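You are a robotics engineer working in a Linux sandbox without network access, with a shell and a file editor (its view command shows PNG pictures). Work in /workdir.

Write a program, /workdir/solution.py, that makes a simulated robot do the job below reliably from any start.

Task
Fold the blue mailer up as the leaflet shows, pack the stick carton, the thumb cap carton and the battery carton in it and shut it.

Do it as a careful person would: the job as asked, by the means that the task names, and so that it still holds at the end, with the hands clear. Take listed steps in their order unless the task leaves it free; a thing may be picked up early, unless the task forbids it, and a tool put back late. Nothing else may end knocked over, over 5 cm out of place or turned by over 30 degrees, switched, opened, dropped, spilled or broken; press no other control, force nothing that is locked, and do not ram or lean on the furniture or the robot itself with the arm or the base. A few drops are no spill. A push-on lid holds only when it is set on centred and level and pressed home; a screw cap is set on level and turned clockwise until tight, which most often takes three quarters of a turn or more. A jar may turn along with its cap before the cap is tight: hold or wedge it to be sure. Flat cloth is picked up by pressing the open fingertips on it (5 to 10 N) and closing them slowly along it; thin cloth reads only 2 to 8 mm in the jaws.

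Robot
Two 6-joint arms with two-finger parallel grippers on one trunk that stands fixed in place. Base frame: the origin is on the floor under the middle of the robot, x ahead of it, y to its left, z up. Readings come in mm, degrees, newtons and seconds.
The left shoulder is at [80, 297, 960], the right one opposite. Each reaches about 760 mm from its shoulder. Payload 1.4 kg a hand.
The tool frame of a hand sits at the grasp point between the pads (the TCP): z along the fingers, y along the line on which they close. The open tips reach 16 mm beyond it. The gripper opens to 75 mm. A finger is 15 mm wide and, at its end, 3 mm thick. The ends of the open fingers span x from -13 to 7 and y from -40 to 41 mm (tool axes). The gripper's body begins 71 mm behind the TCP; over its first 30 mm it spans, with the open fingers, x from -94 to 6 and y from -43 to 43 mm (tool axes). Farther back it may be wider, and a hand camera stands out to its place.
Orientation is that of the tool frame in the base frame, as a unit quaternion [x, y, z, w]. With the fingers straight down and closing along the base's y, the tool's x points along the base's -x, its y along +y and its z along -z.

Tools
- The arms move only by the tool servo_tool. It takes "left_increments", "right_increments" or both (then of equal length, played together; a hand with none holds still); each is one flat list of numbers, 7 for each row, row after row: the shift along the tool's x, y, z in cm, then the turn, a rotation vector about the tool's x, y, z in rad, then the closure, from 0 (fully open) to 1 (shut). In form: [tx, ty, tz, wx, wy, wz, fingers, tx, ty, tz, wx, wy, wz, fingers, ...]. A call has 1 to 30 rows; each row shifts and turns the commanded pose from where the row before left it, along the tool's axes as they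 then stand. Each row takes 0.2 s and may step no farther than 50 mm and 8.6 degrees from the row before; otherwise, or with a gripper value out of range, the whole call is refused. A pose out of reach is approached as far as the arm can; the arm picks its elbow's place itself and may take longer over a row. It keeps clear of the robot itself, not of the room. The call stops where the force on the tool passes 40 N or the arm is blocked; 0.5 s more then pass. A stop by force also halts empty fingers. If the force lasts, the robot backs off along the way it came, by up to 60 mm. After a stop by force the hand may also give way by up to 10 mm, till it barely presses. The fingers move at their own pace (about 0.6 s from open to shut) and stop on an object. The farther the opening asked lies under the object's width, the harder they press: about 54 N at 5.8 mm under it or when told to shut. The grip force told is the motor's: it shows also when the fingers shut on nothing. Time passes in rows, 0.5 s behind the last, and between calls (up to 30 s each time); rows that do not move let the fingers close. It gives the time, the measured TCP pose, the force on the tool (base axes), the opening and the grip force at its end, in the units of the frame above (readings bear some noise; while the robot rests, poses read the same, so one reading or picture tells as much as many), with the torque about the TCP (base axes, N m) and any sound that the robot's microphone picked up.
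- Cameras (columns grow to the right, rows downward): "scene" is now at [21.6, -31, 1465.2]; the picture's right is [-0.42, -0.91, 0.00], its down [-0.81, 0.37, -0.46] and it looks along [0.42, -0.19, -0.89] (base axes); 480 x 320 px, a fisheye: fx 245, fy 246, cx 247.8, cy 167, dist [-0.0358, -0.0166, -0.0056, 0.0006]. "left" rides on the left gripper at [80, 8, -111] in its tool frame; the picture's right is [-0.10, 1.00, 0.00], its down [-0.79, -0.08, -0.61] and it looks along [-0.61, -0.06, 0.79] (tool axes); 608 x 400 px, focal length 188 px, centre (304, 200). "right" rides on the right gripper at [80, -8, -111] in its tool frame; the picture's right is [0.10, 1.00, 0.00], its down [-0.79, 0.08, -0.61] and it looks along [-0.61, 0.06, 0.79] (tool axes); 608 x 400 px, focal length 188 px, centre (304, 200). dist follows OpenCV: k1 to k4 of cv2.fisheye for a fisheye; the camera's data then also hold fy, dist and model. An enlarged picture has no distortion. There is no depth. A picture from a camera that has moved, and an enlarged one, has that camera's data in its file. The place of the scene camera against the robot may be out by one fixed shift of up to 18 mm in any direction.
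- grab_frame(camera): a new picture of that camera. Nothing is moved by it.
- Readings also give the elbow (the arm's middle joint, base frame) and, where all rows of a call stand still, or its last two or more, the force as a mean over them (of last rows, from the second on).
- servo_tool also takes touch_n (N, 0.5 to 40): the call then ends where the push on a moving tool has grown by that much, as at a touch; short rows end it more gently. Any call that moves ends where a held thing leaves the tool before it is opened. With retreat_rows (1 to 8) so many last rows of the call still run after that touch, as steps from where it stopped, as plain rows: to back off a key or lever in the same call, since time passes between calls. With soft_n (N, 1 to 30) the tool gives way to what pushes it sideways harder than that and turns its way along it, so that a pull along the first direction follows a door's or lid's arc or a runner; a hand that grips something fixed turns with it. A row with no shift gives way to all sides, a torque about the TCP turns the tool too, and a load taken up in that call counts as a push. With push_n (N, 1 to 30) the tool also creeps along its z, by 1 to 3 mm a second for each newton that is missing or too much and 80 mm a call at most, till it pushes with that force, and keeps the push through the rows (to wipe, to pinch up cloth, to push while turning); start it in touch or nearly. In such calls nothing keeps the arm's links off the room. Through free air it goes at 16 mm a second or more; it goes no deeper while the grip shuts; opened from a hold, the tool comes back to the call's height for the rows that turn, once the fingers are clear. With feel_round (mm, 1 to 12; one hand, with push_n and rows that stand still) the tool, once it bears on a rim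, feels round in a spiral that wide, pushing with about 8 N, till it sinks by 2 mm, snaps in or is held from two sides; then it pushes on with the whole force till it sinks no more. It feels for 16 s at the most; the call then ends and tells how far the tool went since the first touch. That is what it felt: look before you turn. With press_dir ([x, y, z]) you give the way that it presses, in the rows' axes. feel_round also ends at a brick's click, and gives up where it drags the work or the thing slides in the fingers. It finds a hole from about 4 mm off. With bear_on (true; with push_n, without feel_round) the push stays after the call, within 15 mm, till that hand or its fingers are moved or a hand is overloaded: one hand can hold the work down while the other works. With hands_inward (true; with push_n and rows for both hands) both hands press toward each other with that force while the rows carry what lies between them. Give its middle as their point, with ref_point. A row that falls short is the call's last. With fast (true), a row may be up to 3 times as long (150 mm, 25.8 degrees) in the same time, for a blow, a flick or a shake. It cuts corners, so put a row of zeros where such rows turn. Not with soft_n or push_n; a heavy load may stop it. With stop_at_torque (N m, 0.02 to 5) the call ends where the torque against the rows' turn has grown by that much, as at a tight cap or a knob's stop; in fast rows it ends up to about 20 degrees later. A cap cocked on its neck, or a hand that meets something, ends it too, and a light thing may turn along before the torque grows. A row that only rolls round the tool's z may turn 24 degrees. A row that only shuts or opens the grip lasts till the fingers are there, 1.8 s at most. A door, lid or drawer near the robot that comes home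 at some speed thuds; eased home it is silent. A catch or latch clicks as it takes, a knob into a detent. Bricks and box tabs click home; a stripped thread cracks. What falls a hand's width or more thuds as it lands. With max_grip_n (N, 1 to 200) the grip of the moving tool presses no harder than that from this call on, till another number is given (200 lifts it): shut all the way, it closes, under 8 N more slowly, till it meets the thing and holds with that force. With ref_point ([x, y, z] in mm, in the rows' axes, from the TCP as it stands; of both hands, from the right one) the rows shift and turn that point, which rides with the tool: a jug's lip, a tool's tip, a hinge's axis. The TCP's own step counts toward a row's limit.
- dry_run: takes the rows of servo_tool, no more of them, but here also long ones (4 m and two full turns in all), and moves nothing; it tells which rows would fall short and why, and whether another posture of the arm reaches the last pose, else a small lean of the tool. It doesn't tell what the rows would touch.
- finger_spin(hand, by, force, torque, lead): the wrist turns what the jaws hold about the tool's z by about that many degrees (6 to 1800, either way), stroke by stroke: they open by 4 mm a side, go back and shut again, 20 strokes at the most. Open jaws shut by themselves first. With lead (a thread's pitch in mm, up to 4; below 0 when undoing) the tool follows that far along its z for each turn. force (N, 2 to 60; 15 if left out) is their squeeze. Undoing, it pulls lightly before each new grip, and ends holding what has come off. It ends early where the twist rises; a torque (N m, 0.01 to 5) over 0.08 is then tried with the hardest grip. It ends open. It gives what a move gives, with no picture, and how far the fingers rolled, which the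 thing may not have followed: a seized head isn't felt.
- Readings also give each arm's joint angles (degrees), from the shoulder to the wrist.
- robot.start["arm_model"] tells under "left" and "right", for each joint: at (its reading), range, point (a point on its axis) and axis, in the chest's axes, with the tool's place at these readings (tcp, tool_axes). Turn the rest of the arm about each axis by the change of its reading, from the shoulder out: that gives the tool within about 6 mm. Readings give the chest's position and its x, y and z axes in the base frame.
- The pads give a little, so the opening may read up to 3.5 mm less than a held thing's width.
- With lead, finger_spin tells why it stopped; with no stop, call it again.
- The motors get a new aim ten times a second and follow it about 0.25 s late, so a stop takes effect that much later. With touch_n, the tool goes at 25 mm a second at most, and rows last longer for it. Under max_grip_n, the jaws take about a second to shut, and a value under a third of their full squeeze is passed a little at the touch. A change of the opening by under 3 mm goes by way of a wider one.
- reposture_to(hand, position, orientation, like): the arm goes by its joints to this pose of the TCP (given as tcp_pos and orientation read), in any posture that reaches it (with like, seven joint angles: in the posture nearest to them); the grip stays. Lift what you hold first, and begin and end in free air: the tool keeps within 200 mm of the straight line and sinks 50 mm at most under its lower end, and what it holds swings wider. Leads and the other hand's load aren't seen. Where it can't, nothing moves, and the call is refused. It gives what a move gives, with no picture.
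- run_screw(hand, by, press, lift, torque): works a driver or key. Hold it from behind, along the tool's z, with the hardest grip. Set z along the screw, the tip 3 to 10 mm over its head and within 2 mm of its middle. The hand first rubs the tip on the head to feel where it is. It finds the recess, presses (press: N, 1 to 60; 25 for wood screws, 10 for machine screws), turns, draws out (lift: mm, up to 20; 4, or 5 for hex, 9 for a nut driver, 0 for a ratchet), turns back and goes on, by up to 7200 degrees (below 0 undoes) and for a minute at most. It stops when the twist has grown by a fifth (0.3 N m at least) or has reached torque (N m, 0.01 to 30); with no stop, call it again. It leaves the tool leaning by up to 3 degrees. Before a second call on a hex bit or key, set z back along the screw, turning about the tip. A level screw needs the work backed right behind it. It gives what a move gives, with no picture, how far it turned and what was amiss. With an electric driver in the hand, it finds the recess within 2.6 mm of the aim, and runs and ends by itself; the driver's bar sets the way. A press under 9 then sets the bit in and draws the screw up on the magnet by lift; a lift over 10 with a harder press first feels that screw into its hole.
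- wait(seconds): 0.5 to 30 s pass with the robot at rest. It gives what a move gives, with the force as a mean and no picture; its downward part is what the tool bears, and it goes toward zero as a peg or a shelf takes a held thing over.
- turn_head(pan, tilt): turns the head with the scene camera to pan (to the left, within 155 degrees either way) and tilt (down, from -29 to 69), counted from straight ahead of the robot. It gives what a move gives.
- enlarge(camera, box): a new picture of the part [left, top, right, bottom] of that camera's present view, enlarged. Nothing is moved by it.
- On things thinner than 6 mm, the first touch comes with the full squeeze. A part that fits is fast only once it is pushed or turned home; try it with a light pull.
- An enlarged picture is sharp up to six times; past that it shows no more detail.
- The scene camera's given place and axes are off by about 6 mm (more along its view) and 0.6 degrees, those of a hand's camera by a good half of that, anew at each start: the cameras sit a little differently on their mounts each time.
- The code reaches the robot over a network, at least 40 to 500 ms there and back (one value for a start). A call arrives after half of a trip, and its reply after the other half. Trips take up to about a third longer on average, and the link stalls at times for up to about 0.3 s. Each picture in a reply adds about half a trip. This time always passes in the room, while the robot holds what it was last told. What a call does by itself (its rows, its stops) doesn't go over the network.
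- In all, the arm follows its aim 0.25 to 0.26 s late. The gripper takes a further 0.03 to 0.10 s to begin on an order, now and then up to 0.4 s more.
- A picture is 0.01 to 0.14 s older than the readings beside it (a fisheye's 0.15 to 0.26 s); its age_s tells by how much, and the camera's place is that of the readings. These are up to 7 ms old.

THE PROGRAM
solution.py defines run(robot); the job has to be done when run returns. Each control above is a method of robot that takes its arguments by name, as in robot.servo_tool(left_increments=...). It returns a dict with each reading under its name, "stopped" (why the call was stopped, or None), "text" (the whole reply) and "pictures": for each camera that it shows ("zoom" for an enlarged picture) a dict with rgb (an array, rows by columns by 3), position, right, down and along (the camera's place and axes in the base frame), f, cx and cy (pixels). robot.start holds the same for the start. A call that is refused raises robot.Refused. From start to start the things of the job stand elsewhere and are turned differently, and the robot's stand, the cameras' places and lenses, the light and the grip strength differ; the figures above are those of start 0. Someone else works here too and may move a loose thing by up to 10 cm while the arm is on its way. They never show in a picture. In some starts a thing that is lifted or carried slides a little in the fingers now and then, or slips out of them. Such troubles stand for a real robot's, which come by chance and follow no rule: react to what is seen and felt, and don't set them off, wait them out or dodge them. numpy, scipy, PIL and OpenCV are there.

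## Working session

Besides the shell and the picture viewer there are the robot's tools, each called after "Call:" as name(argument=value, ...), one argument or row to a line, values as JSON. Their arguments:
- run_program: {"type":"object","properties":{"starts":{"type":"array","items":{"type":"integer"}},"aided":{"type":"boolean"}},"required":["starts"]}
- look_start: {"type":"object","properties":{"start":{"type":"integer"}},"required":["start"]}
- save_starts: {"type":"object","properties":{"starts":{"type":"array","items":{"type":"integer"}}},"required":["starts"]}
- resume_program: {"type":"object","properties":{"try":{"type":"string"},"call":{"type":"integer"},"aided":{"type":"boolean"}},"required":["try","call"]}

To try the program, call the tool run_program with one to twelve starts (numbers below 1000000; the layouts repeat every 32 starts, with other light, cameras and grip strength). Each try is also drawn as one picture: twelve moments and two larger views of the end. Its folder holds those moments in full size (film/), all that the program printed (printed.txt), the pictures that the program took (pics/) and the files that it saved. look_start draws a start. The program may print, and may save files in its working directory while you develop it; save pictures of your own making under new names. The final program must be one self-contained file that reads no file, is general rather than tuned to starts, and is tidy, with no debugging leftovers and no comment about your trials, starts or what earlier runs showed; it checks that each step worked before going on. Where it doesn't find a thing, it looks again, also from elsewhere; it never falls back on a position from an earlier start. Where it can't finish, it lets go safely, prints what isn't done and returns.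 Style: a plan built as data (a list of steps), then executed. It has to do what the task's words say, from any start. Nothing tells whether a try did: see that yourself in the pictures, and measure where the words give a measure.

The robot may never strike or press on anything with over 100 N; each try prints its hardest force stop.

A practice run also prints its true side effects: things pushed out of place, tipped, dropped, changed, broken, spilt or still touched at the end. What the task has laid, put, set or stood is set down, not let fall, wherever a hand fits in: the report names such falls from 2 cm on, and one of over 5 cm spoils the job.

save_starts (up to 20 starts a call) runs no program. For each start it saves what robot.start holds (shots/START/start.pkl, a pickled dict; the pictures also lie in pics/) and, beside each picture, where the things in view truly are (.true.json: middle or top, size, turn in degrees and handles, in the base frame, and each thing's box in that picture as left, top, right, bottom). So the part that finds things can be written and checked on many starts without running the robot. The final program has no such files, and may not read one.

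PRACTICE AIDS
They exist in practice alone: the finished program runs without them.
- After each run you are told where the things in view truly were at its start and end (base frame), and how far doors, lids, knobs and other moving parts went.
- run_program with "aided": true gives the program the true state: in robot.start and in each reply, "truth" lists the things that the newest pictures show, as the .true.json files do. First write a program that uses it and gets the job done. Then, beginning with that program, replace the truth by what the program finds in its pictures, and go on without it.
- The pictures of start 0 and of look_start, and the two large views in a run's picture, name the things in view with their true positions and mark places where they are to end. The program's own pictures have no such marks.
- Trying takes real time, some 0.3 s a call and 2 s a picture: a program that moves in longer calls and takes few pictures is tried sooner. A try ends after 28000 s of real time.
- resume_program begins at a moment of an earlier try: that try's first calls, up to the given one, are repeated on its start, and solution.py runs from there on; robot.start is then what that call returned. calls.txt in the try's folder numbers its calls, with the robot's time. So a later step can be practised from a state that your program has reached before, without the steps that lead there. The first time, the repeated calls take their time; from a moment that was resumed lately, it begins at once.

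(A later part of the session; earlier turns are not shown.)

```bash
cd /workdir; cat x2.py; cat x3.py; cat ds.py
```

```text
import sys; sys.argv=['x','99:99']
src=open('fake.py').read().split("args=[a for")[0]; exec(src)
np.set_printoptions(precision=0,suppress=True,linewidth=170)
F=Fake(0); J=F.job=Job(F); J.table.front,J.table.right=200,-300; J.box=work_station(J); J.angles.update({'back':90,'front':90}); h=J.left
def show(aims,names=('lid','left wing')):
    h.arm.aim=aims[0]
    for a in h.arm.path(aims,12):
        d,t=card_gap(a.tool,a.opening,names,'left'); d2,t2=card_gap(a.tool,a.opening,('front',),'left')
        c=J.box.inverse()(a.tool(np.array([(-97,-43,-55),(-97,43,-55),(-94,-43,-101),(-94,43,-101)],float)))*(-1,1,1)
        print(round(a.opening),round(d),t,'| front',round(d2),'| m',round(h.arm.margin([a])),round(chest_clearance(a.tool)),*c)
if __name__=='__main__':
  show([under_side(h, angle) for angle in range(48, 73, 12)]+ [under_side(h, *pose) for pose in ((78, 30), (84, 60), (97, 60))]+[astride(h, *pose) for pose in ((50, 60, 52), (40, 58, 42), (25, 49, 38), (10, 38, 28),(3, 34, 22), (0, 34, 12, (-1, 0, -3)))])
from ds import *
import json
np.set_printoptions(precision=2)
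def q(x): return np.round(np.percentile(x,(10,50,90)),2)
rows=[]
for d in sorted(glob.glob('runs/104_start*'))+sorted(glob.glob('runs/101_start*')):
    s=int(d.split('start')[1]); n=s%32
    T={t['name']:t for f in glob.glob(f'shots/{n}/pics/*.true.json') for t in json.load(open(f))['things']}
    job=state(d,2)[0]; b=job.body; G_=dict(zip(*grabs(d))); n2=state(d,2)[1]
    f=[G_[k] for k in sorted(G_) if k>n2 and 'scene' in G_[k]][0]
    v=View(data(f),b.head_error,b.gains['scene']); out=f'{s:3d} gain {b.gains["scene"]} '
    P=np.dstack([*np.mgrid[-12:13:3,-9:10:3],np.full((9,7),16)]).astype(float)
    wood=v.rgb[v.wood()]; wv=v.wood()
    out+=f'wood b{np.median(v.blue[wv]):.2f} g{q(v.contrast(0,1)[wv])} R{np.median(wood[:,0]):.0f}'
    for name in('stick carton','battery carton','thumb cap carton'):
        t=T[name]; fr=level_frame(t['centre'][0]+job.home[0]*0,t['centre'][1],740,t['yaw'])
        off=job.box.p-vec(T['blue mailer']['centre']); 
        pts=fr(P)
        if name[0]=='s': out+=f' | or g{q(v.sample(v.contrast(0,1),pts))} b{np.median(v.sample(v.blue,pts)):.2f}'
        if name[0]=='b': out+=f' | wh b{np.median(v.sample(v.blue,pts)):.2f} min{np.median(v.sample(v.rgb,pts).min(2)):.0f}'
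        if name[0]=='t': out+=f' | gr {np.median(v.sample(v.contrast(1,0),pts)):.2f} {np.median(v.sample(v.contrast(1,2),pts)):.2f}'
    print(out)
"""dataset of looks from a run: for d in looks('101')"""
import sys,os,io,zlib,glob,re,json,pickle,types,numpy as np,cv2
src=''.join(open(f).read() for f in sorted(glob.glob('/workdir/src/p[0-9]*'))); G={'__name__':'sol'}; exec(compile(src,'sol','exec'),G); globals().update({k:v for k,v in G.items() if not k.startswith('__')})
np.set_printoptions(precision=1,suppress=True,linewidth=170)
class Any:
    def __init__(s,*a,**k): pass
class U(pickle.Unpickler):
    def persistent_load(s,p): return None
    def find_class(s,m,n): return (G[n] if n in('Frame',) else Any) if m=='solmod' else super().find_class(m,n)
def state(d,i): return U(io.BytesIO(zlib.decompress(open(f'{d}/st_{i}.pkl','rb').read()))).load()
CODE={'FW':'front','BW':'back','L':'lid','TF':'tuck'}
for _s in('left','right'):
    for _c,_n in(('FE','front ear'),('BE','back ear'),('OW','wall'),('WT','top'),('IW','inner'),('LW','wing')): CODE[_s[0].upper()+_c]=f'{_s} {_n}'
NAME={v:k for k,v in CODE.items()}
def data(f):
    d=json.load(open(f[:-3]+'json')); d['rgb']=cv2.imread(f)[...,::-1]; return d
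def zooms(d):
    c=[int(l.split()[0]) for l in open(d+'/calls.txt') if 'enlarge' in l]; return dict(zip(c,sorted(glob.glob(d+'/pics/*zoom.png'))))
def looks(run):
    for d in sorted(glob.glob(f'/workdir/runs/{run}_start*' if '_' not in run else f'/workdir/runs/{run}')):
        if not os.path.exists(d+'/st_5.pkl'): continue
        job,n5,_,dbg=state(d,5); Zs=zooms(d); ang=dict.fromkeys(PANELS,0.0); M=None; step=0; pend=[]
        for l in open(d+'/log.txt'):
            m=re.match(r'(\d+) \w.* c\d+ ',l)
            if m: step=int(m[1])+1
            m=re.match(r'\s+look (\d+) e\((\S+)\)',l)
            if m:
                seen={CODE[k]:(float(a),float(b)) for k,a,b in re.findall(r'(\w+)=(-?\d+)/(-?\d+)',l)}
                o=types.SimpleNamespace(dir=d,start=int(d.split('start')[1]),call=int(m[1]),file=Zs[int(m[1])],step=step,seen=seen,err=eval(m[2]),job=job,ang=dict(ang),zs=Zs,n5=n5,
                    box=level_frame(M[0]+dbg['off'][0],M[1]+dbg['off'][1],740,M[2]-90))
                o.ang.update({k:v[1] for k,v in seen.items() if k.split()[-1]!='wall' or v[1]<45 or v[1]>70}); yield o; continue
            m=re.search(r'M\((-?\d+),(-?\d+),(-?\d+)\)',l)
            if m: M=[float(v) for v in m.groups()]
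            for k,v in re.findall(r' ([A-Z]+)=(-?\d+)\b',l):
                if k in CODE: ang[CODE[k]]=float(v)
def view(o,f=None): return View(data(f or o.file),o.job.body.head_error,o.job.body.gains['scene'])
def overlay(v,box,ang,card=None):
    im=np.uint8(np.clip(v.rgb[...,::-1]*1.3,0,255)) if card is None else np.uint8(np.dstack([(card+1)*127]*3))
    im=np.ascontiguousarray(im)
    for n,f in panel_frames(box,ang).items():
        p=v.project(f(np.hstack([PANELS[n].outline,np.full((len(PANELS[n].outline),1),1.5)])))
        cv2.polylines(im,[np.int32((p-.5)*16)],True,(0,0,255),1,cv2.LINE_AA,4)
    return im
def grabs(d):
    c=[int(l.split()[0]) for l in open(d+'/calls.txt') if 'grab_frame' in l]
    f=[f for f in sorted(glob.glob(d+'/pics/*.png')) if not f.split('/')[-1].startswith('000') and 'zoom' not in f]
    return c,f
```

```bash
cd /workdir && for s in 64 83 70 81 66 88; do echo "== $s"; awk '/^13 /{f=1} /^17 /{print; f=0} f' runs/104_start$s/log.txt | cut -c1-170 | head -42; done 2>/dev/null; ls runs | tail -30
```

```text
== 64
13 loosen the left side flap c207 1184s  M(408,2,-3) 
      208 l take  [ 1. -3. -3.] F [ 1. -0.  3.] w2.5 M(410,2,-3) LFE=84 LOW=23
      209 l bear_down  [ 3. -4. -5.] F [ 2. -0. 16.] w2.5 M(410,2,-3) 
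      210 r release  [-1. -2. -1.] F [-1.  3. -0.] w24.5 M(410,2,-3) LIW=1
    look 211 e(0,3,0) BW=64/64
      212 r raise_back  [ 2. -2. -1.] F [ 2. -3.  2.] w2.2 M(410,2,-3) RBE=91
      213 r raise_back  [ 1. -2. -1.] F [-2.  1.  5.] w2.2 M(410,2,-3) BW=89
      214 r bear_down  [ 2. -4. -3.] F [-1.  0. 12.] w2.2 M(410,2,-3) 
      215 l release  [ 2. -0. -3.] F [-1. -2. -1.] w24.5 M(410,2,-3) 
    look 216 e(1,3,0) BW=91/90 FW=90/91
14 set the back wall upright c216 1263s  M(410,2,-3) 
      217 r bear_down  [ 2. -0. -3.] F [-2.  2. 10.] w2.2 M(410,2,-3) 
      219 l roll_side  [ 1.  0. -3.] F [ 2.  2. -2.] w0.0 M(410,2,-3) 
   >> 221 stopped in row 9 (left hand): the held thing left the tool; the commanded pose is now the measured one
      222 l roll_side  [ 2. 12. 13.] F [5. 0. 9.] w33.8 M(425,0,-13) FW=86 LBE=90 LFE=90 LIW=57 LOW=90 LWT=98 RBE=83 RFE=95
      223 l lock_side  [-4.  7.  8.] F [1. 1. 2.] w16.6 M(421,-1,-10) LIW=98 LWT=73
      224 l lock_side  [-0. -4.  2.] F [ 0.  1. -2.] w25.6 M(418,-2,-8) LIW=55 LLW=24 LOW=60 LWT=56 RBE=88
      226 l lock_side  [-1. -5.  3.] F [-1.  0. -2.] w0.0 M(418,-2,-8) LOW=56
    look 227 e(-1,3,0) LOW=58/56
  ! check 227 M(418,-2,-8) 
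      228 l park  [5. 5. 0.] F [-1. -1. -2.] w0.0 M(418,-1,-8) FW=81
    look 231 e(1,2,1) LOW=60/56 LWT=29/57 LIW=89/56
  ! check 231 M(418,-1,-8) 
      232 r bear_down  [ 1. -0. -4.] F [ 2. -1. 14.] w2.2 M(418,-1,-8) RBE=91
      233 l roll_side  [-2. -1. -3.] F [ 2.  1. -1.] w0.0 M(418,-1,-8) 
      235 l roll_side  [ 9. 10.  7.] F [ 6. -2.  7.] w33.8 M(434,1,-17) LFE=93 LIW=87 LOW=90 LWT=75 RBE=82
      236 l lock_side  [ 0. 10.  1.] F [-3.  4. -2.] w34.2 M(433,1,-17) LFE=89
      237 l lock_side  [ 21. -34. -35.] F [ -2.   3. -11.] w33.5 M(402,30,2) t10 LIW=105 LWT=68 RBE=98 ROW=10
      239 l lock_side  [41. 48.  1.] F [  3.  11. -11.] w20.5 M(461,52,-42) t21 LIW=122 LWT=58 RBE=51 ROW=16 RWT=5
    look 240 e(61,9,44) LOW=69/90
  ! check 240 M(461,52,-42) t21 
    look 241 e(64,8,44) LOW=69/90 LWT=36/58 LIW=82/122
  ! check 241 M(462,51,-42) t21 
      242 r release  [ -7. -22. -18.] F [-4.  0. -4.] w24.8 M(414,7,-64) t22 RLW=-17 ROW=7 RWT=1
  ! failed 242 the fingers have not got the card ['roll_side:1638', 'relieve:900', 'take:896'] M(414,7,-64) t22 
      243 r back_off  [  2. -22. -14.] F [-2. -3. -4.] w38.9 M(385,35,-80) t20 BW=81 LLW=41 L=-13 RLW=-9
      244 r park  [ 1.  3. -3.] F [-1. -1. -2.] w0.0 M(366,69,263) t24 L=-6 RBE=62
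      247 l back_off  [-0. -2. -3.] F [-0. -3. -2.] w22.0 M(361,96,269) t29 BW=72 LBE=83 LIW=64 LOW=52 LWT=47
      248 l park  [-0. -1. -1.] F [ 1.  0. -0.] w0.0 M(361,96,269) t29 
    look 249 e(43,-89,131) LOW=36/52 LWT=36/47 LIW=81/64
  ! check 249 M(361,96,269) t29 
   >> 250 left hand out of reach, approached as far as the arm can: row 22 (row 22: the arm would meet the robot's body; short by 
== 83
13 loosen the left side flap c344 1891s  M(412,20,-3) 
      345 l take  [ 4. -3.  2.] F [1. 0. 5.] w2.6 M(412,20,-3) LFE=83 LOW=20
      346 l bear_down  [ 6. -3. -0.] F [ 2. -1. 15.] w2.6 M(412,20,-3) 
      347 r release  [-4.  1. -1.] F [-1.  2. -0.] w25.5 M(412,20,-3) 
    look 348 e(-1,3,1) BW=63/62
      349 r raise_back  [ 2. -3. -7.] F [ 0. -0.  1.] w2.1 M(413,20,-3) RBE=91
      350 r raise_back  [-1. -1. -8.] F [-1.  4.  2.] w2.1 M(413,20,-3) BW=90 LOW=15
      351 r bear_down  [ -1.  -3. -11.] F [-3.  5. 11.] w2.1 M(413,20,-3) 
      352 l release  [ 5.  1. -1.] F [-1. -1. -2.] w24.7 M(412,20,-3) 
    look 353 e(-1,1,1) BW=91/90 FW=91/91
14 set the back wall upright c353 1980s  M(412,20,-3) 
      354 r bear_down  [ -2.  -1. -10.] F [-2.  5.  9.] w2.1 M(411,21,-2) 
      356 l roll_side  [5. 1. 0.] F [ 1.  1. -1.] w0.0 M(410,21,-2) 
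   >> 358 stopped in row 9 (left hand): the held thing left the tool; the commanded pose is now the measured one
      359 l roll_side  [ 1.  9. 10.] F [ 4. -0.  7.] w34.3 M(422,20,-10) FW=85 LBE=90 LFE=90 LIW=59 LOW=90 LWT=98 RBE=84 RFE=86
      360 l lock_side  [-2.  4.  6.] F [-1.  2. -0.] w14.0 M(417,18,-7) LIW=105 LWT=70
      361 l lock_side  [ 4. -1.  2.] F [-0.  1. -2.] w25.0 M(415,18,-7) LIW=56 LLW=17 LOW=57 LWT=55 RBE=87
      363 l lock_side  [6. 0. 4.] F [-0. -1. -2.] w0.0 M(415,18,-7) LBE=86 LFE=82 LOW=52 LWT=58
    look 364 e(-1,3,1) LOW=55/52
  ! check 364 M(415,18,-7) 
      365 l park  [ 3. -0.  2.] F [-1. -1. -1.] w0.0 M(415,18,-7) 
    look 368 e(-2,2,1) LOW=56/52 LWT=39/58 LIW=78/53
  ! check 368 M(415,18,-7) 
      369 r bear_down  [  1.  -6. -11.] F [1. 3. 9.] w2.1 M(414,20,-10) 
      370 l roll_side  [-0.  0.  0.] F [ 1.  3. -2.] w0.0 M(413,20,-10) 
      372 l roll_side  [-2. -2. -0.] F [ 2. -2.  3.] w34.3 M(411,17,-9) LFE=89 LIW=81 LOW=89 LWT=80
      373 l lock_side  [-1. -2. -1.] F [-2.  2. -1.] w8.8 M(411,17,-8) LBE=90 LIW=110 LWT=70
      374 l lock_side  [-1. -2. -2.] F [ 0.  1. -2.] w12.7 M(411,17,-8) 
   >> 375 heard: click
   >> 375 stopped in row 12 (left hand): the force on the tool passed its limit at 40 N (the readings are from after the stop); th
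  ! failed 375 stopped in row 12 (left hand): the force on the tool passed its limit at 40 N (the reading ['roll_side:1651', 'lock_side:1667', '_go3:2073'] M(414,17,-8) L
      376 r release  [-1. -6. -7.] F [-1.  1. -1.] w25.2 M(412,18,-8) 
      377 r back_off  [ 1. -3. -5.] F [ 0.  0. -1.] w39.0 M(412,18,-8) 
      378 r park  [0. 6. 0.] F [-1.  1.  0.] w0.0 M(412,17,-8) 
      381 l back_off  [ 2. -3. -3.] F [-0. -0. -1.] w23.4 M(408,20,-7) 
      382 l park  [-0.  0. -1.] F [-1. -0. -0.] w0.0 M(408,20,-7) 
    look 385 e(-1,3,0) LOW=92/90 LWT=48/83 LIW=81/96
15 roll the left wall over c385 2227s  M(408,20,-7) 
      386 l take  [-1. -2. -1.] F [-0. -0.  1.] w8.6 M(406,17,-8) 
      387 l bear_down  [-2. -4. -4.] F [ 0. -2. 20.] w8.6 M(406,17,-8) 
      388 l shift_mailer  [ 3. -3. -2.] F [-0. -0.  5.] w8.6 M(401,16,-1) 
    look 389 e(-1,4,1) 
== 70
13 loosen the left side flap c201 1139s  M(410,18,0) 
      203 l take  [-1. -2. -3.] F [ 1. -1.  2.] w2.4 M(411,17,0) LOW=25
      204 l bear_down  [ 0. -3. -6.] F [ 1.  0. 13.] w2.4 M(411,17,0) 
      205 r release  [-2.  4. -0.] F [-1.  1. -0.] w24.5 M(411,17,0) 
    look 206 e(-1,3,-1) BW=62/62
      207 r raise_back  [-0.  1. -0.] F [ 2. -0.  4.] w2.1 M(412,18,0) RBE=90
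      208 r raise_back  [-1.  0.  0.] F [ 0. -1.  7.] w2.1 M(412,18,0) BW=90
      209 r bear_down  [-1. -2. -3.] F [-0. -2. 13.] w2.1 M(412,18,0) 
      210 l release  [-2.  1. -1.] F [-1. -1. -2.] w24.5 M(413,18,0) 
    look 211 e(0,2,-0) BW=91/91 FW=89/89
14 set the back wall upright c211 1214s  M(413,18,0) 
      212 r bear_down  [-1. -1. -4.] F [ 1. -0. 13.] w2.1 M(413,18,0) 
      214 l roll_side  [-3.  0. -1.] F [ 1.  1. -2.] w0.0 M(413,18,0) 
      216 l roll_side  [-2.  4.  3.] F [ 3. -3.  8.] w32.9 M(413,17,0) LIW=94 LOW=90 LWT=66
      217 l lock_side  [ 0.  2. -3.] F [-1.  1. -0.] w8.8 M(412,16,0) LFE=90 LIW=115
      218 l lock_side  [-2.  1. -3.] F [-2.  1. -3.] w12.6 M(412,16,0) 
      219 l lock_side  [-2. -3.  3.] F [ 2. -6. 25.] w8.8 M(412,16,0) 
      220 l lock_side  [-2. -3.  3.] F [ 3. -6. 24.] w8.8 M(412,16,0) 
      221 l lock_side  [-2. -3.  3.] F [ 1. -6. 25.] w8.8 M(412,16,0) 
      222 l lock_side  [-2. -3.  3.] F [ 2. -6. 25.] w8.8 M(412,16,0) 
      223 l lock_side  [-3.  1. -1.] F [-1.  1. -1.] w17.8 M(412,16,0) LWT=59
      224 l lock_side  [-2. -3.  4.] F [ 2. -7. 27.] w8.8 M(412,16,0) LIW=119
      225 l lock_side  [-2. -3.  4.] F [ 2. -5. 27.] w8.8 M(412,16,0) 
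      226 l lock_side  [-2. -2.  4.] F [ 2. -7. 27.] w8.8 M(412,16,0) 
      227 l lock_side  [-1. -2.  4.] F [ 2. -6. 27.] w8.8 M(412,16,0) 
      228 l lock_side  [-3.  1. -0.] F [-0. -2. -0.] w14.7 M(412,16,0) LIW=116
      229 l lock_side  [-2. -2.  3.] F [ 1. -7. 27.] w8.8 M(412,16,0) LIW=119
      230 l lock_side  [-2. -2.  3.] F [ 4. -6. 26.] w8.8 M(413,16,0) 
      231 l lock_side  [-2. -2.  3.] F [ 3. -6. 26.] w8.8 M(413,16,0) 
      232 l lock_side  [-2. -2.  3.] F [ 3. -7. 27.] w8.8 M(413,16,0) 
      233 l lock_side  [-4.  1. -2.] F [ 1. -1. -3.] w24.5 M(410,14,2) LIW=72 LOW=52 LWT=36
      235 l lock_side  [-2.  0. -3.] F [-0. -1. -2.] w0.0 M(410,14,2) 
    look 236 e(-1,1,-0) LOW=51/50
  ! check 236 M(410,14,2) 
    look 237 e(-1,1,-0) LOW=51/50 LWT=39/36 LIW=71/72
  ! check 237 M(410,14,2) 
      238 r bear_down  [ 1.  1. -4.] F [-1. -0. 12.] w2.1 M(410,14,2) 
      239 l roll_side  [-2. -1. -3.] F [ 0. -2.  2.] w74.9 M(410,14,2) LOW=48
      240 l roll_side  [-3. -2.  2.] F [ 3. -4. 10.] w34.6 M(407,12,4) LIW=103 LOW=90 LWT=57
      241 l lock_side  [-1.  1. -4.] F [-1.  2. -0.] w8.8 M(408,13,3) LIW=120 LWT=60
      242 l lock_side  [-2.  1. -4.] F [-2.  2. -2.] w12.6 M(409,13,3) 
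      243 l lock_side  [-2. -3. -0.] F [ 1. -3. 23.] w9.4 M(408,13,3) 
== 81
13 loosen the left side flap c204 1173s  M(410,27,-2) 
      205 l take  [ 1. -2. -1.] F [ 1. -2.  3.] w2.5 M(411,27,-2) LOW=24
      206 l bear_down  [ 3. -2. -3.] F [ 1. -0. 16.] w2.5 M(411,27,-2) 
      207 r release  [-2.  1. -0.] F [-1.  2. -1.] w24.6 M(411,27,-2) 
    look 208 e(0,4,0) BW=67/65
      209 r raise_back  [ 1. -1. -3.] F [ 2. -2.  1.] w2.1 M(411,27,-1) RBE=91
      210 r raise_back  [-2. -2. -3.] F [-1.  3.  2.] w2.1 M(411,27,-1) BW=88
      211 r bear_down  [-2. -5. -8.] F [-1. -0. 12.] w2.1 M(411,27,-1) 
      212 l release  [ 3. -1. -0.] F [-1. -1. -1.] w24.6 M(412,27,-2) 
    look 213 e(0,4,0) BW=89/88 FW=89/91
14 set the back wall upright c213 1258s  M(412,27,-2) 
      214 r bear_down  [-3. -1. -7.] F [-1.  3.  8.] w2.1 M(412,27,-2) 
      216 l roll_side  [ 2. -1. -2.] F [ 1.  0. -1.] w0.0 M(412,27,-2) 
      218 l roll_side  [-5.  2.  1.] F [-0. -1.  5.] w33.8 M(407,22,1) LBE=90 LIW=60 LOW=90 LWT=98 RBE=94
      219 l lock_side  [-3.  2. -2.] F [-4.  5. -5.] w9.7 M(406,22,1) LFE=90 LIW=110 LWT=70
      220 l lock_side  [-4.  3. -0.] F [-2.  2. -2.] w13.3 M(407,23,1) 
   >> 221 heard: click
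      221 l lock_side  [-3. -1.  1.] F [-0. -3. 20.] w9.9 M(406,23,1) LIW=92 LWT=89
      222 l lock_side  [ 3.  2. -1.] F [-1.  1. -1.] w25.1 M(406,23,1) 
      224 l lock_side  [2. 2. 1.] F [-0. -0. -3.] w0.0 M(406,23,1) 
    look 225 e(-1,3,-0) LOW=91/90
15 roll the left wall over c225 1362s  M(406,23,1) 
      227 l take  [ 0.  0. -1.] F [-4.  1.  3.] w9.0 M(406,24,1) 
      228 l bear_down  [-1. -2. -3.] F [-3. -0. 16.] w9.0 M(405,24,1) 
      229 r release  [-3.  1. -0.] F [-2.  2. -0.] w25.1 M(405,24,0) RBE=80
    look 230 e(-2,4,1) 
      232 r loosen_side  [-2. -1. -1.] F [ 0. -1.  1.] w0.0 M(403,25,2) t8 
      233 l loosen_side  [ 3. -3. -3.] F [ 2. -3. 17.] w8.7 M(405,29,2) RIW=6 ROW=10 RWT=6
    look 234 e(-1,5,1) ROW=10/10
      235 r loosen_side  [-3.  1.  3.] F [ 2.  2. -1.] w0.0 M(406,29,2) ROW=58
      236 r loosen_side  [-1.  2. -1.] F [-1.  0. -1.] w0.0 M(406,29,2) RIW=1 RWT=1
    look 237 e(-1,4,1) ROW=21/58
16 loosen the right side flap c237 1451s  M(406,29,2) 
      238 l bear_down  [ 1.  1. -3.] F [-2.  3. 12.] w8.7 M(407,29,3) 
      239 r roll_side  [-2. -3. -2.] F [ 0.  2. -1.] w0.0 M(407,30,3) ROW=24
      241 r roll_side  [-4.  7.  5.] F [ 4. -2.  6.] w28.1 M(409,35,4) RBE=90 RIW=68 ROW=90 RWT=94
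      242 r lock_side  [-5.  6.  3.] F [-2.  3. -1.] w10.6 M(407,35,3) LIW=88 LWT=93 RFE=90 RIW=109 RWT=69
      243 r lock_side  [-4.  6.  2.] F [-2.  1. -1.] w13.1 M(407,34,3) 
   >> 244 heard: click
      244 r lock_side  [-5. -1.  2.] F [ 1. -1. 20.] w9.4 M(406,34,3) RIW=100 RWT=80
      245 r lock_side  [-2. -0. -1.] F [-0.  1. -2.] w24.6 M(406,34,3) 
      247 r lock_side  [-1. -1.  0.] F [ 1. -2. -2.] w0.0 M(406,35,3) 
== 66
13 loosen the left side flap c172 1143s  M(416,8,-1) 
      173 l take  [-0. -2. -3.] F [ 1. -1.  2.] w2.6 M(417,8,-1) LOW=25
      174 l bear_down  [ 1. -3. -5.] F [ 1.  1. 16.] w2.6 M(417,8,-1) 
      175 r release  [1. 1. 4.] F [-1.  2. -1.] w24.6 M(417,8,-1) 
    look 176 e(-1,3,-1) BW=64/62
      177 l shift_mailer  [ 1.  0. -3.] F [ 1. -2.  6.] w2.6 M(407,14,1) 
    look 178 e(-1,3,-1) BW=64/63
      179 l bear_down  [ 3. -4. -5.] F [-1. -2. 14.] w2.6 M(407,14,1) 
      180 r raise_back  [ 3. -0.  1.] F [ 1. -3. -1.] w2.2 M(407,14,1) RBE=90
      181 r raise_back  [ 1. -2.  1.] F [-0.  0.  8.] w2.2 M(407,14,1) BW=89
      182 r bear_down  [ 1. -4. -0.] F [ 1. -2. 12.] w2.2 M(407,15,1) 
      183 l release  [ 1.  1. -3.] F [-1.  1. -1.] w24.6 M(407,15,1) 
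    look 184 e(1,3,-0) BW=90/89 FW=89/90
14 set the back wall upright c184 1247s  M(407,15,1) 
      185 r bear_down  [ 2. -0. -1.] F [-1.  1. 12.] w2.2 M(408,15,1) 
      187 l roll_side  [-2.  3. -1.] F [ 1.  1. -2.] w0.0 M(408,15,1) 
      189 l roll_side  [-4.  2.  1.] F [ 2. -1.  7.] w34.1 M(403,10,4) LBE=90 LIW=61 LOW=90 LWT=98 RBE=94
      190 l lock_side  [-1.  3. -1.] F [-3.  3. -4.] w9.2 M(404,10,4) LFE=90 LIW=110 LWT=70
      191 l lock_side  [-2.  3. -1.] F [-1.  0. -2.] w13.2 M(404,10,4) 
   >> 192 heard: click
      192 l lock_side  [-4. -1. -0.] F [-0. -1. 21.] w9.7 M(404,11,4) LIW=91 LWT=90
      193 l lock_side  [-0.  1. -1.] F [ 1.  0. -3.] w25.1 M(404,11,4) 
      195 l lock_side  [-1.  4. -2.] F [ 1. -1. -3.] w0.0 M(404,11,4) 
    look 196 e(-1,2,-1) LOW=91/90
15 roll the left wall over c196 1361s  M(404,11,4) 
      198 l take  [ 1.  2. -2.] F [-3.  0.  2.] w8.8 M(404,11,4) 
      199 l bear_down  [-2. -3. -5.] F [-3.  3. 16.] w8.8 M(404,11,4) 
      200 r release  [-1.  1.  2.] F [-2.  2. -1.] w25.1 M(404,11,4) RBE=80
    look 201 e(-0,2,-0) 
      203 r loosen_side  [ 1. -2.  2.] F [ 2.  2. -3.] w0.0 M(401,7,5) t8 
      204 l loosen_side  [-2. -2. -5.] F [ 1. -2. 17.] w8.8 M(403,10,5) RIW=6 ROW=12 RWT=7
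    look 205 e(-2,2,-0) ROW=15/12
      206 r loosen_side  [-2. -0.  5.] F [ 2.  2. -1.] w0.0 M(404,10,5) ROW=59
      207 r loosen_side  [0. 1. 2.] F [-1.  1. -2.] w0.0 M(404,10,5) RIW=1 RWT=1
    look 208 e(-1,4,-0) ROW=21/59
16 loosen the right side flap c208 1456s  M(403,10,5) 
      209 l bear_down  [-1. -1. -6.] F [-0.  0. 14.] w8.8 M(404,10,5) 
      210 r roll_side  [ 1. -2.  1.] F [ 1.  1. -1.] w0.0 M(404,10,5) ROW=25
      212 r roll_side  [-0.  3.  4.] F [ 3. -2.  4.] w32.3 M(405,12,6) RBE=90 RIW=60 ROW=90 RWT=99
      213 r lock_side  [1. 2. 2.] F [-3.  2. -2.] w8.8 M(405,12,5) RFE=90 RIW=110 RWT=70
      214 r lock_side  [2. 1. 2.] F [ 0. -0. -2.] w13.0 M(405,11,5) 
   >> 215 heard: click
== 88
13 loosen the left side flap c153 1113s  M(408,9,0) 
      155 l take  [ 2. -3. -1.] F [ 2. -0.  3.] w2.6 M(409,9,0) LOW=25
      156 l bear_down  [ 4. -4. -3.] F [ 1.  1. 15.] w2.6 M(409,9,0) 
      157 r release  [1. 1. 2.] F [-1.  1. -1.] w24.4 M(409,9,0) 
    look 158 e(-0,3,-1) BW=63/62
      159 r raise_back  [3. 1. 1.] F [ 1. -2.  0.] w2.2 M(409,9,0) RBE=90
      160 r raise_back  [ 1. -1.  2.] F [-2.  2.  6.] w2.2 M(409,9,0) BW=89
      161 r bear_down  [ 2. -3. -1.] F [ 0. -2. 13.] w2.2 M(409,9,0) 
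      162 l release  [ 3. -3. -1.] F [-1.  1.  0.] w24.4 M(410,9,0) 
    look 163 e(0,2,-0) BW=90/89 FW=89/91
14 set the back wall upright c163 1188s  M(410,9,0) 
      164 r bear_down  [ 1. -1. -1.] F [-1.  1. 12.] w2.2 M(410,9,0) 
      166 l roll_side  [ 3. -2.  1.] F [ 2.  1. -1.] w0.0 M(410,9,0) 
      168 l roll_side  [-3. -0.  2.] F [ 2. -0.  7.] w34.0 M(405,5,4) LBE=90 LIW=60 LOW=90 LWT=98 RBE=93
      169 l lock_side  [-1.  1. -0.] F [-4.  4. -4.] w9.2 M(405,5,3) LFE=90 LIW=110 LWT=70
      170 l lock_side  [-1.  1.  1.] F [-4.  3. -2.] w13.3 M(405,5,3) 
   >> 171 heard: click
      171 l lock_side  [-1. -4.  1.] F [ 1. -2. 21.] w10.0 M(405,7,3) LIW=91 LWT=89
      172 l lock_side  [ 3. -1.  0.] F [ 1. -0. -1.] w25.2 M(405,7,3) 
      174 l lock_side  [ 3. -2.  0.] F [-0. -1. -2.] w0.0 M(405,7,3) 
    look 175 e(0,2,-0) LOW=91/90
15 roll the left wall over c175 1279s  M(405,7,3) 
      177 l take  [ 2. -2. -1.] F [-2.  0.  2.] w8.9 M(405,7,3) 
      178 l bear_down  [ 1. -5. -3.] F [-3. -0. 17.] w8.9 M(405,7,3) 
      179 r release  [1. 1. 4.] F [-1.  1. -2.] w25.2 M(405,7,3) RBE=81
    look 180 e(1,3,1) 
      182 r loosen_side  [ 0. -0.  2.] F [ 2.  2. -2.] w0.0 M(401,4,4) t8 
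      183 l loosen_side  [ 6. -5. -4.] F [ 3. -4. 18.] w8.9 M(402,9,4) RIW=6 ROW=10 RWT=6
    look 184 e(-1,3,1) ROW=11/10
      185 r loosen_side  [-1.  1.  5.] F [ 1.  1. -2.] w0.0 M(402,9,4) ROW=57
      186 r loosen_side  [1. 1. 2.] F [ 1.  0. -1.] w0.0 M(402,9,4) RIW=1 RWT=1
    look 187 e(-1,4,-0) ROW=22/57
16 loosen the right side flap c187 1376s  M(402,9,4) 
      188 l bear_down  [ 2. -1. -3.] F [-2.  1. 11.] w8.9 M(402,10,4) 
      189 r roll_side  [-0. -0.  3.] F [ 1.  2. -1.] w0.0 M(402,10,4) ROW=24
      191 r roll_side  [-3.  4.  4.] F [ 1. -1.  4.] w32.9 M(404,13,6) RBE=90 RIW=59 ROW=90 RWT=99
      192 r lock_side  [-1.  3.  3.] F [-2.  2. -2.] w9.2 M(403,13,5) LIW=88 LWT=93 RFE=90 RIW=110 RWT=70
      193 r lock_side  [-1.  2.  3.] F [-1. -0. -1.] w12.9 M(403,13,5) 
   >> 194 heard: click
      194 r lock_side  [-1. -1.  5.] F [ 1. -2. 22.] w9.2 M(402,13,5) RIW=98 RWT=82
      195 r lock_side  [-1.  1.  5.] F [ 0.  1. -2.] w24.4 M(402,13,5) 
      197 r lock_side  [-0.  1.  4.] F [ 0.  2. -1.] w0.0 M(402,13,5) 
100_start5
100_start7
100_start9
101_start0
101_start1
101_start10
101_start13
101_start16
101_start20
101_start22
101_start25
101_start29
101_start3
101_start31
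101_start9
102_start1
103_start9
104_start64
104_start66
104_start68
104_start70
104_start76
104_start81
104_start83
104_start87
104_start88
104_start91
104_start92
104_start94
105_start81
```

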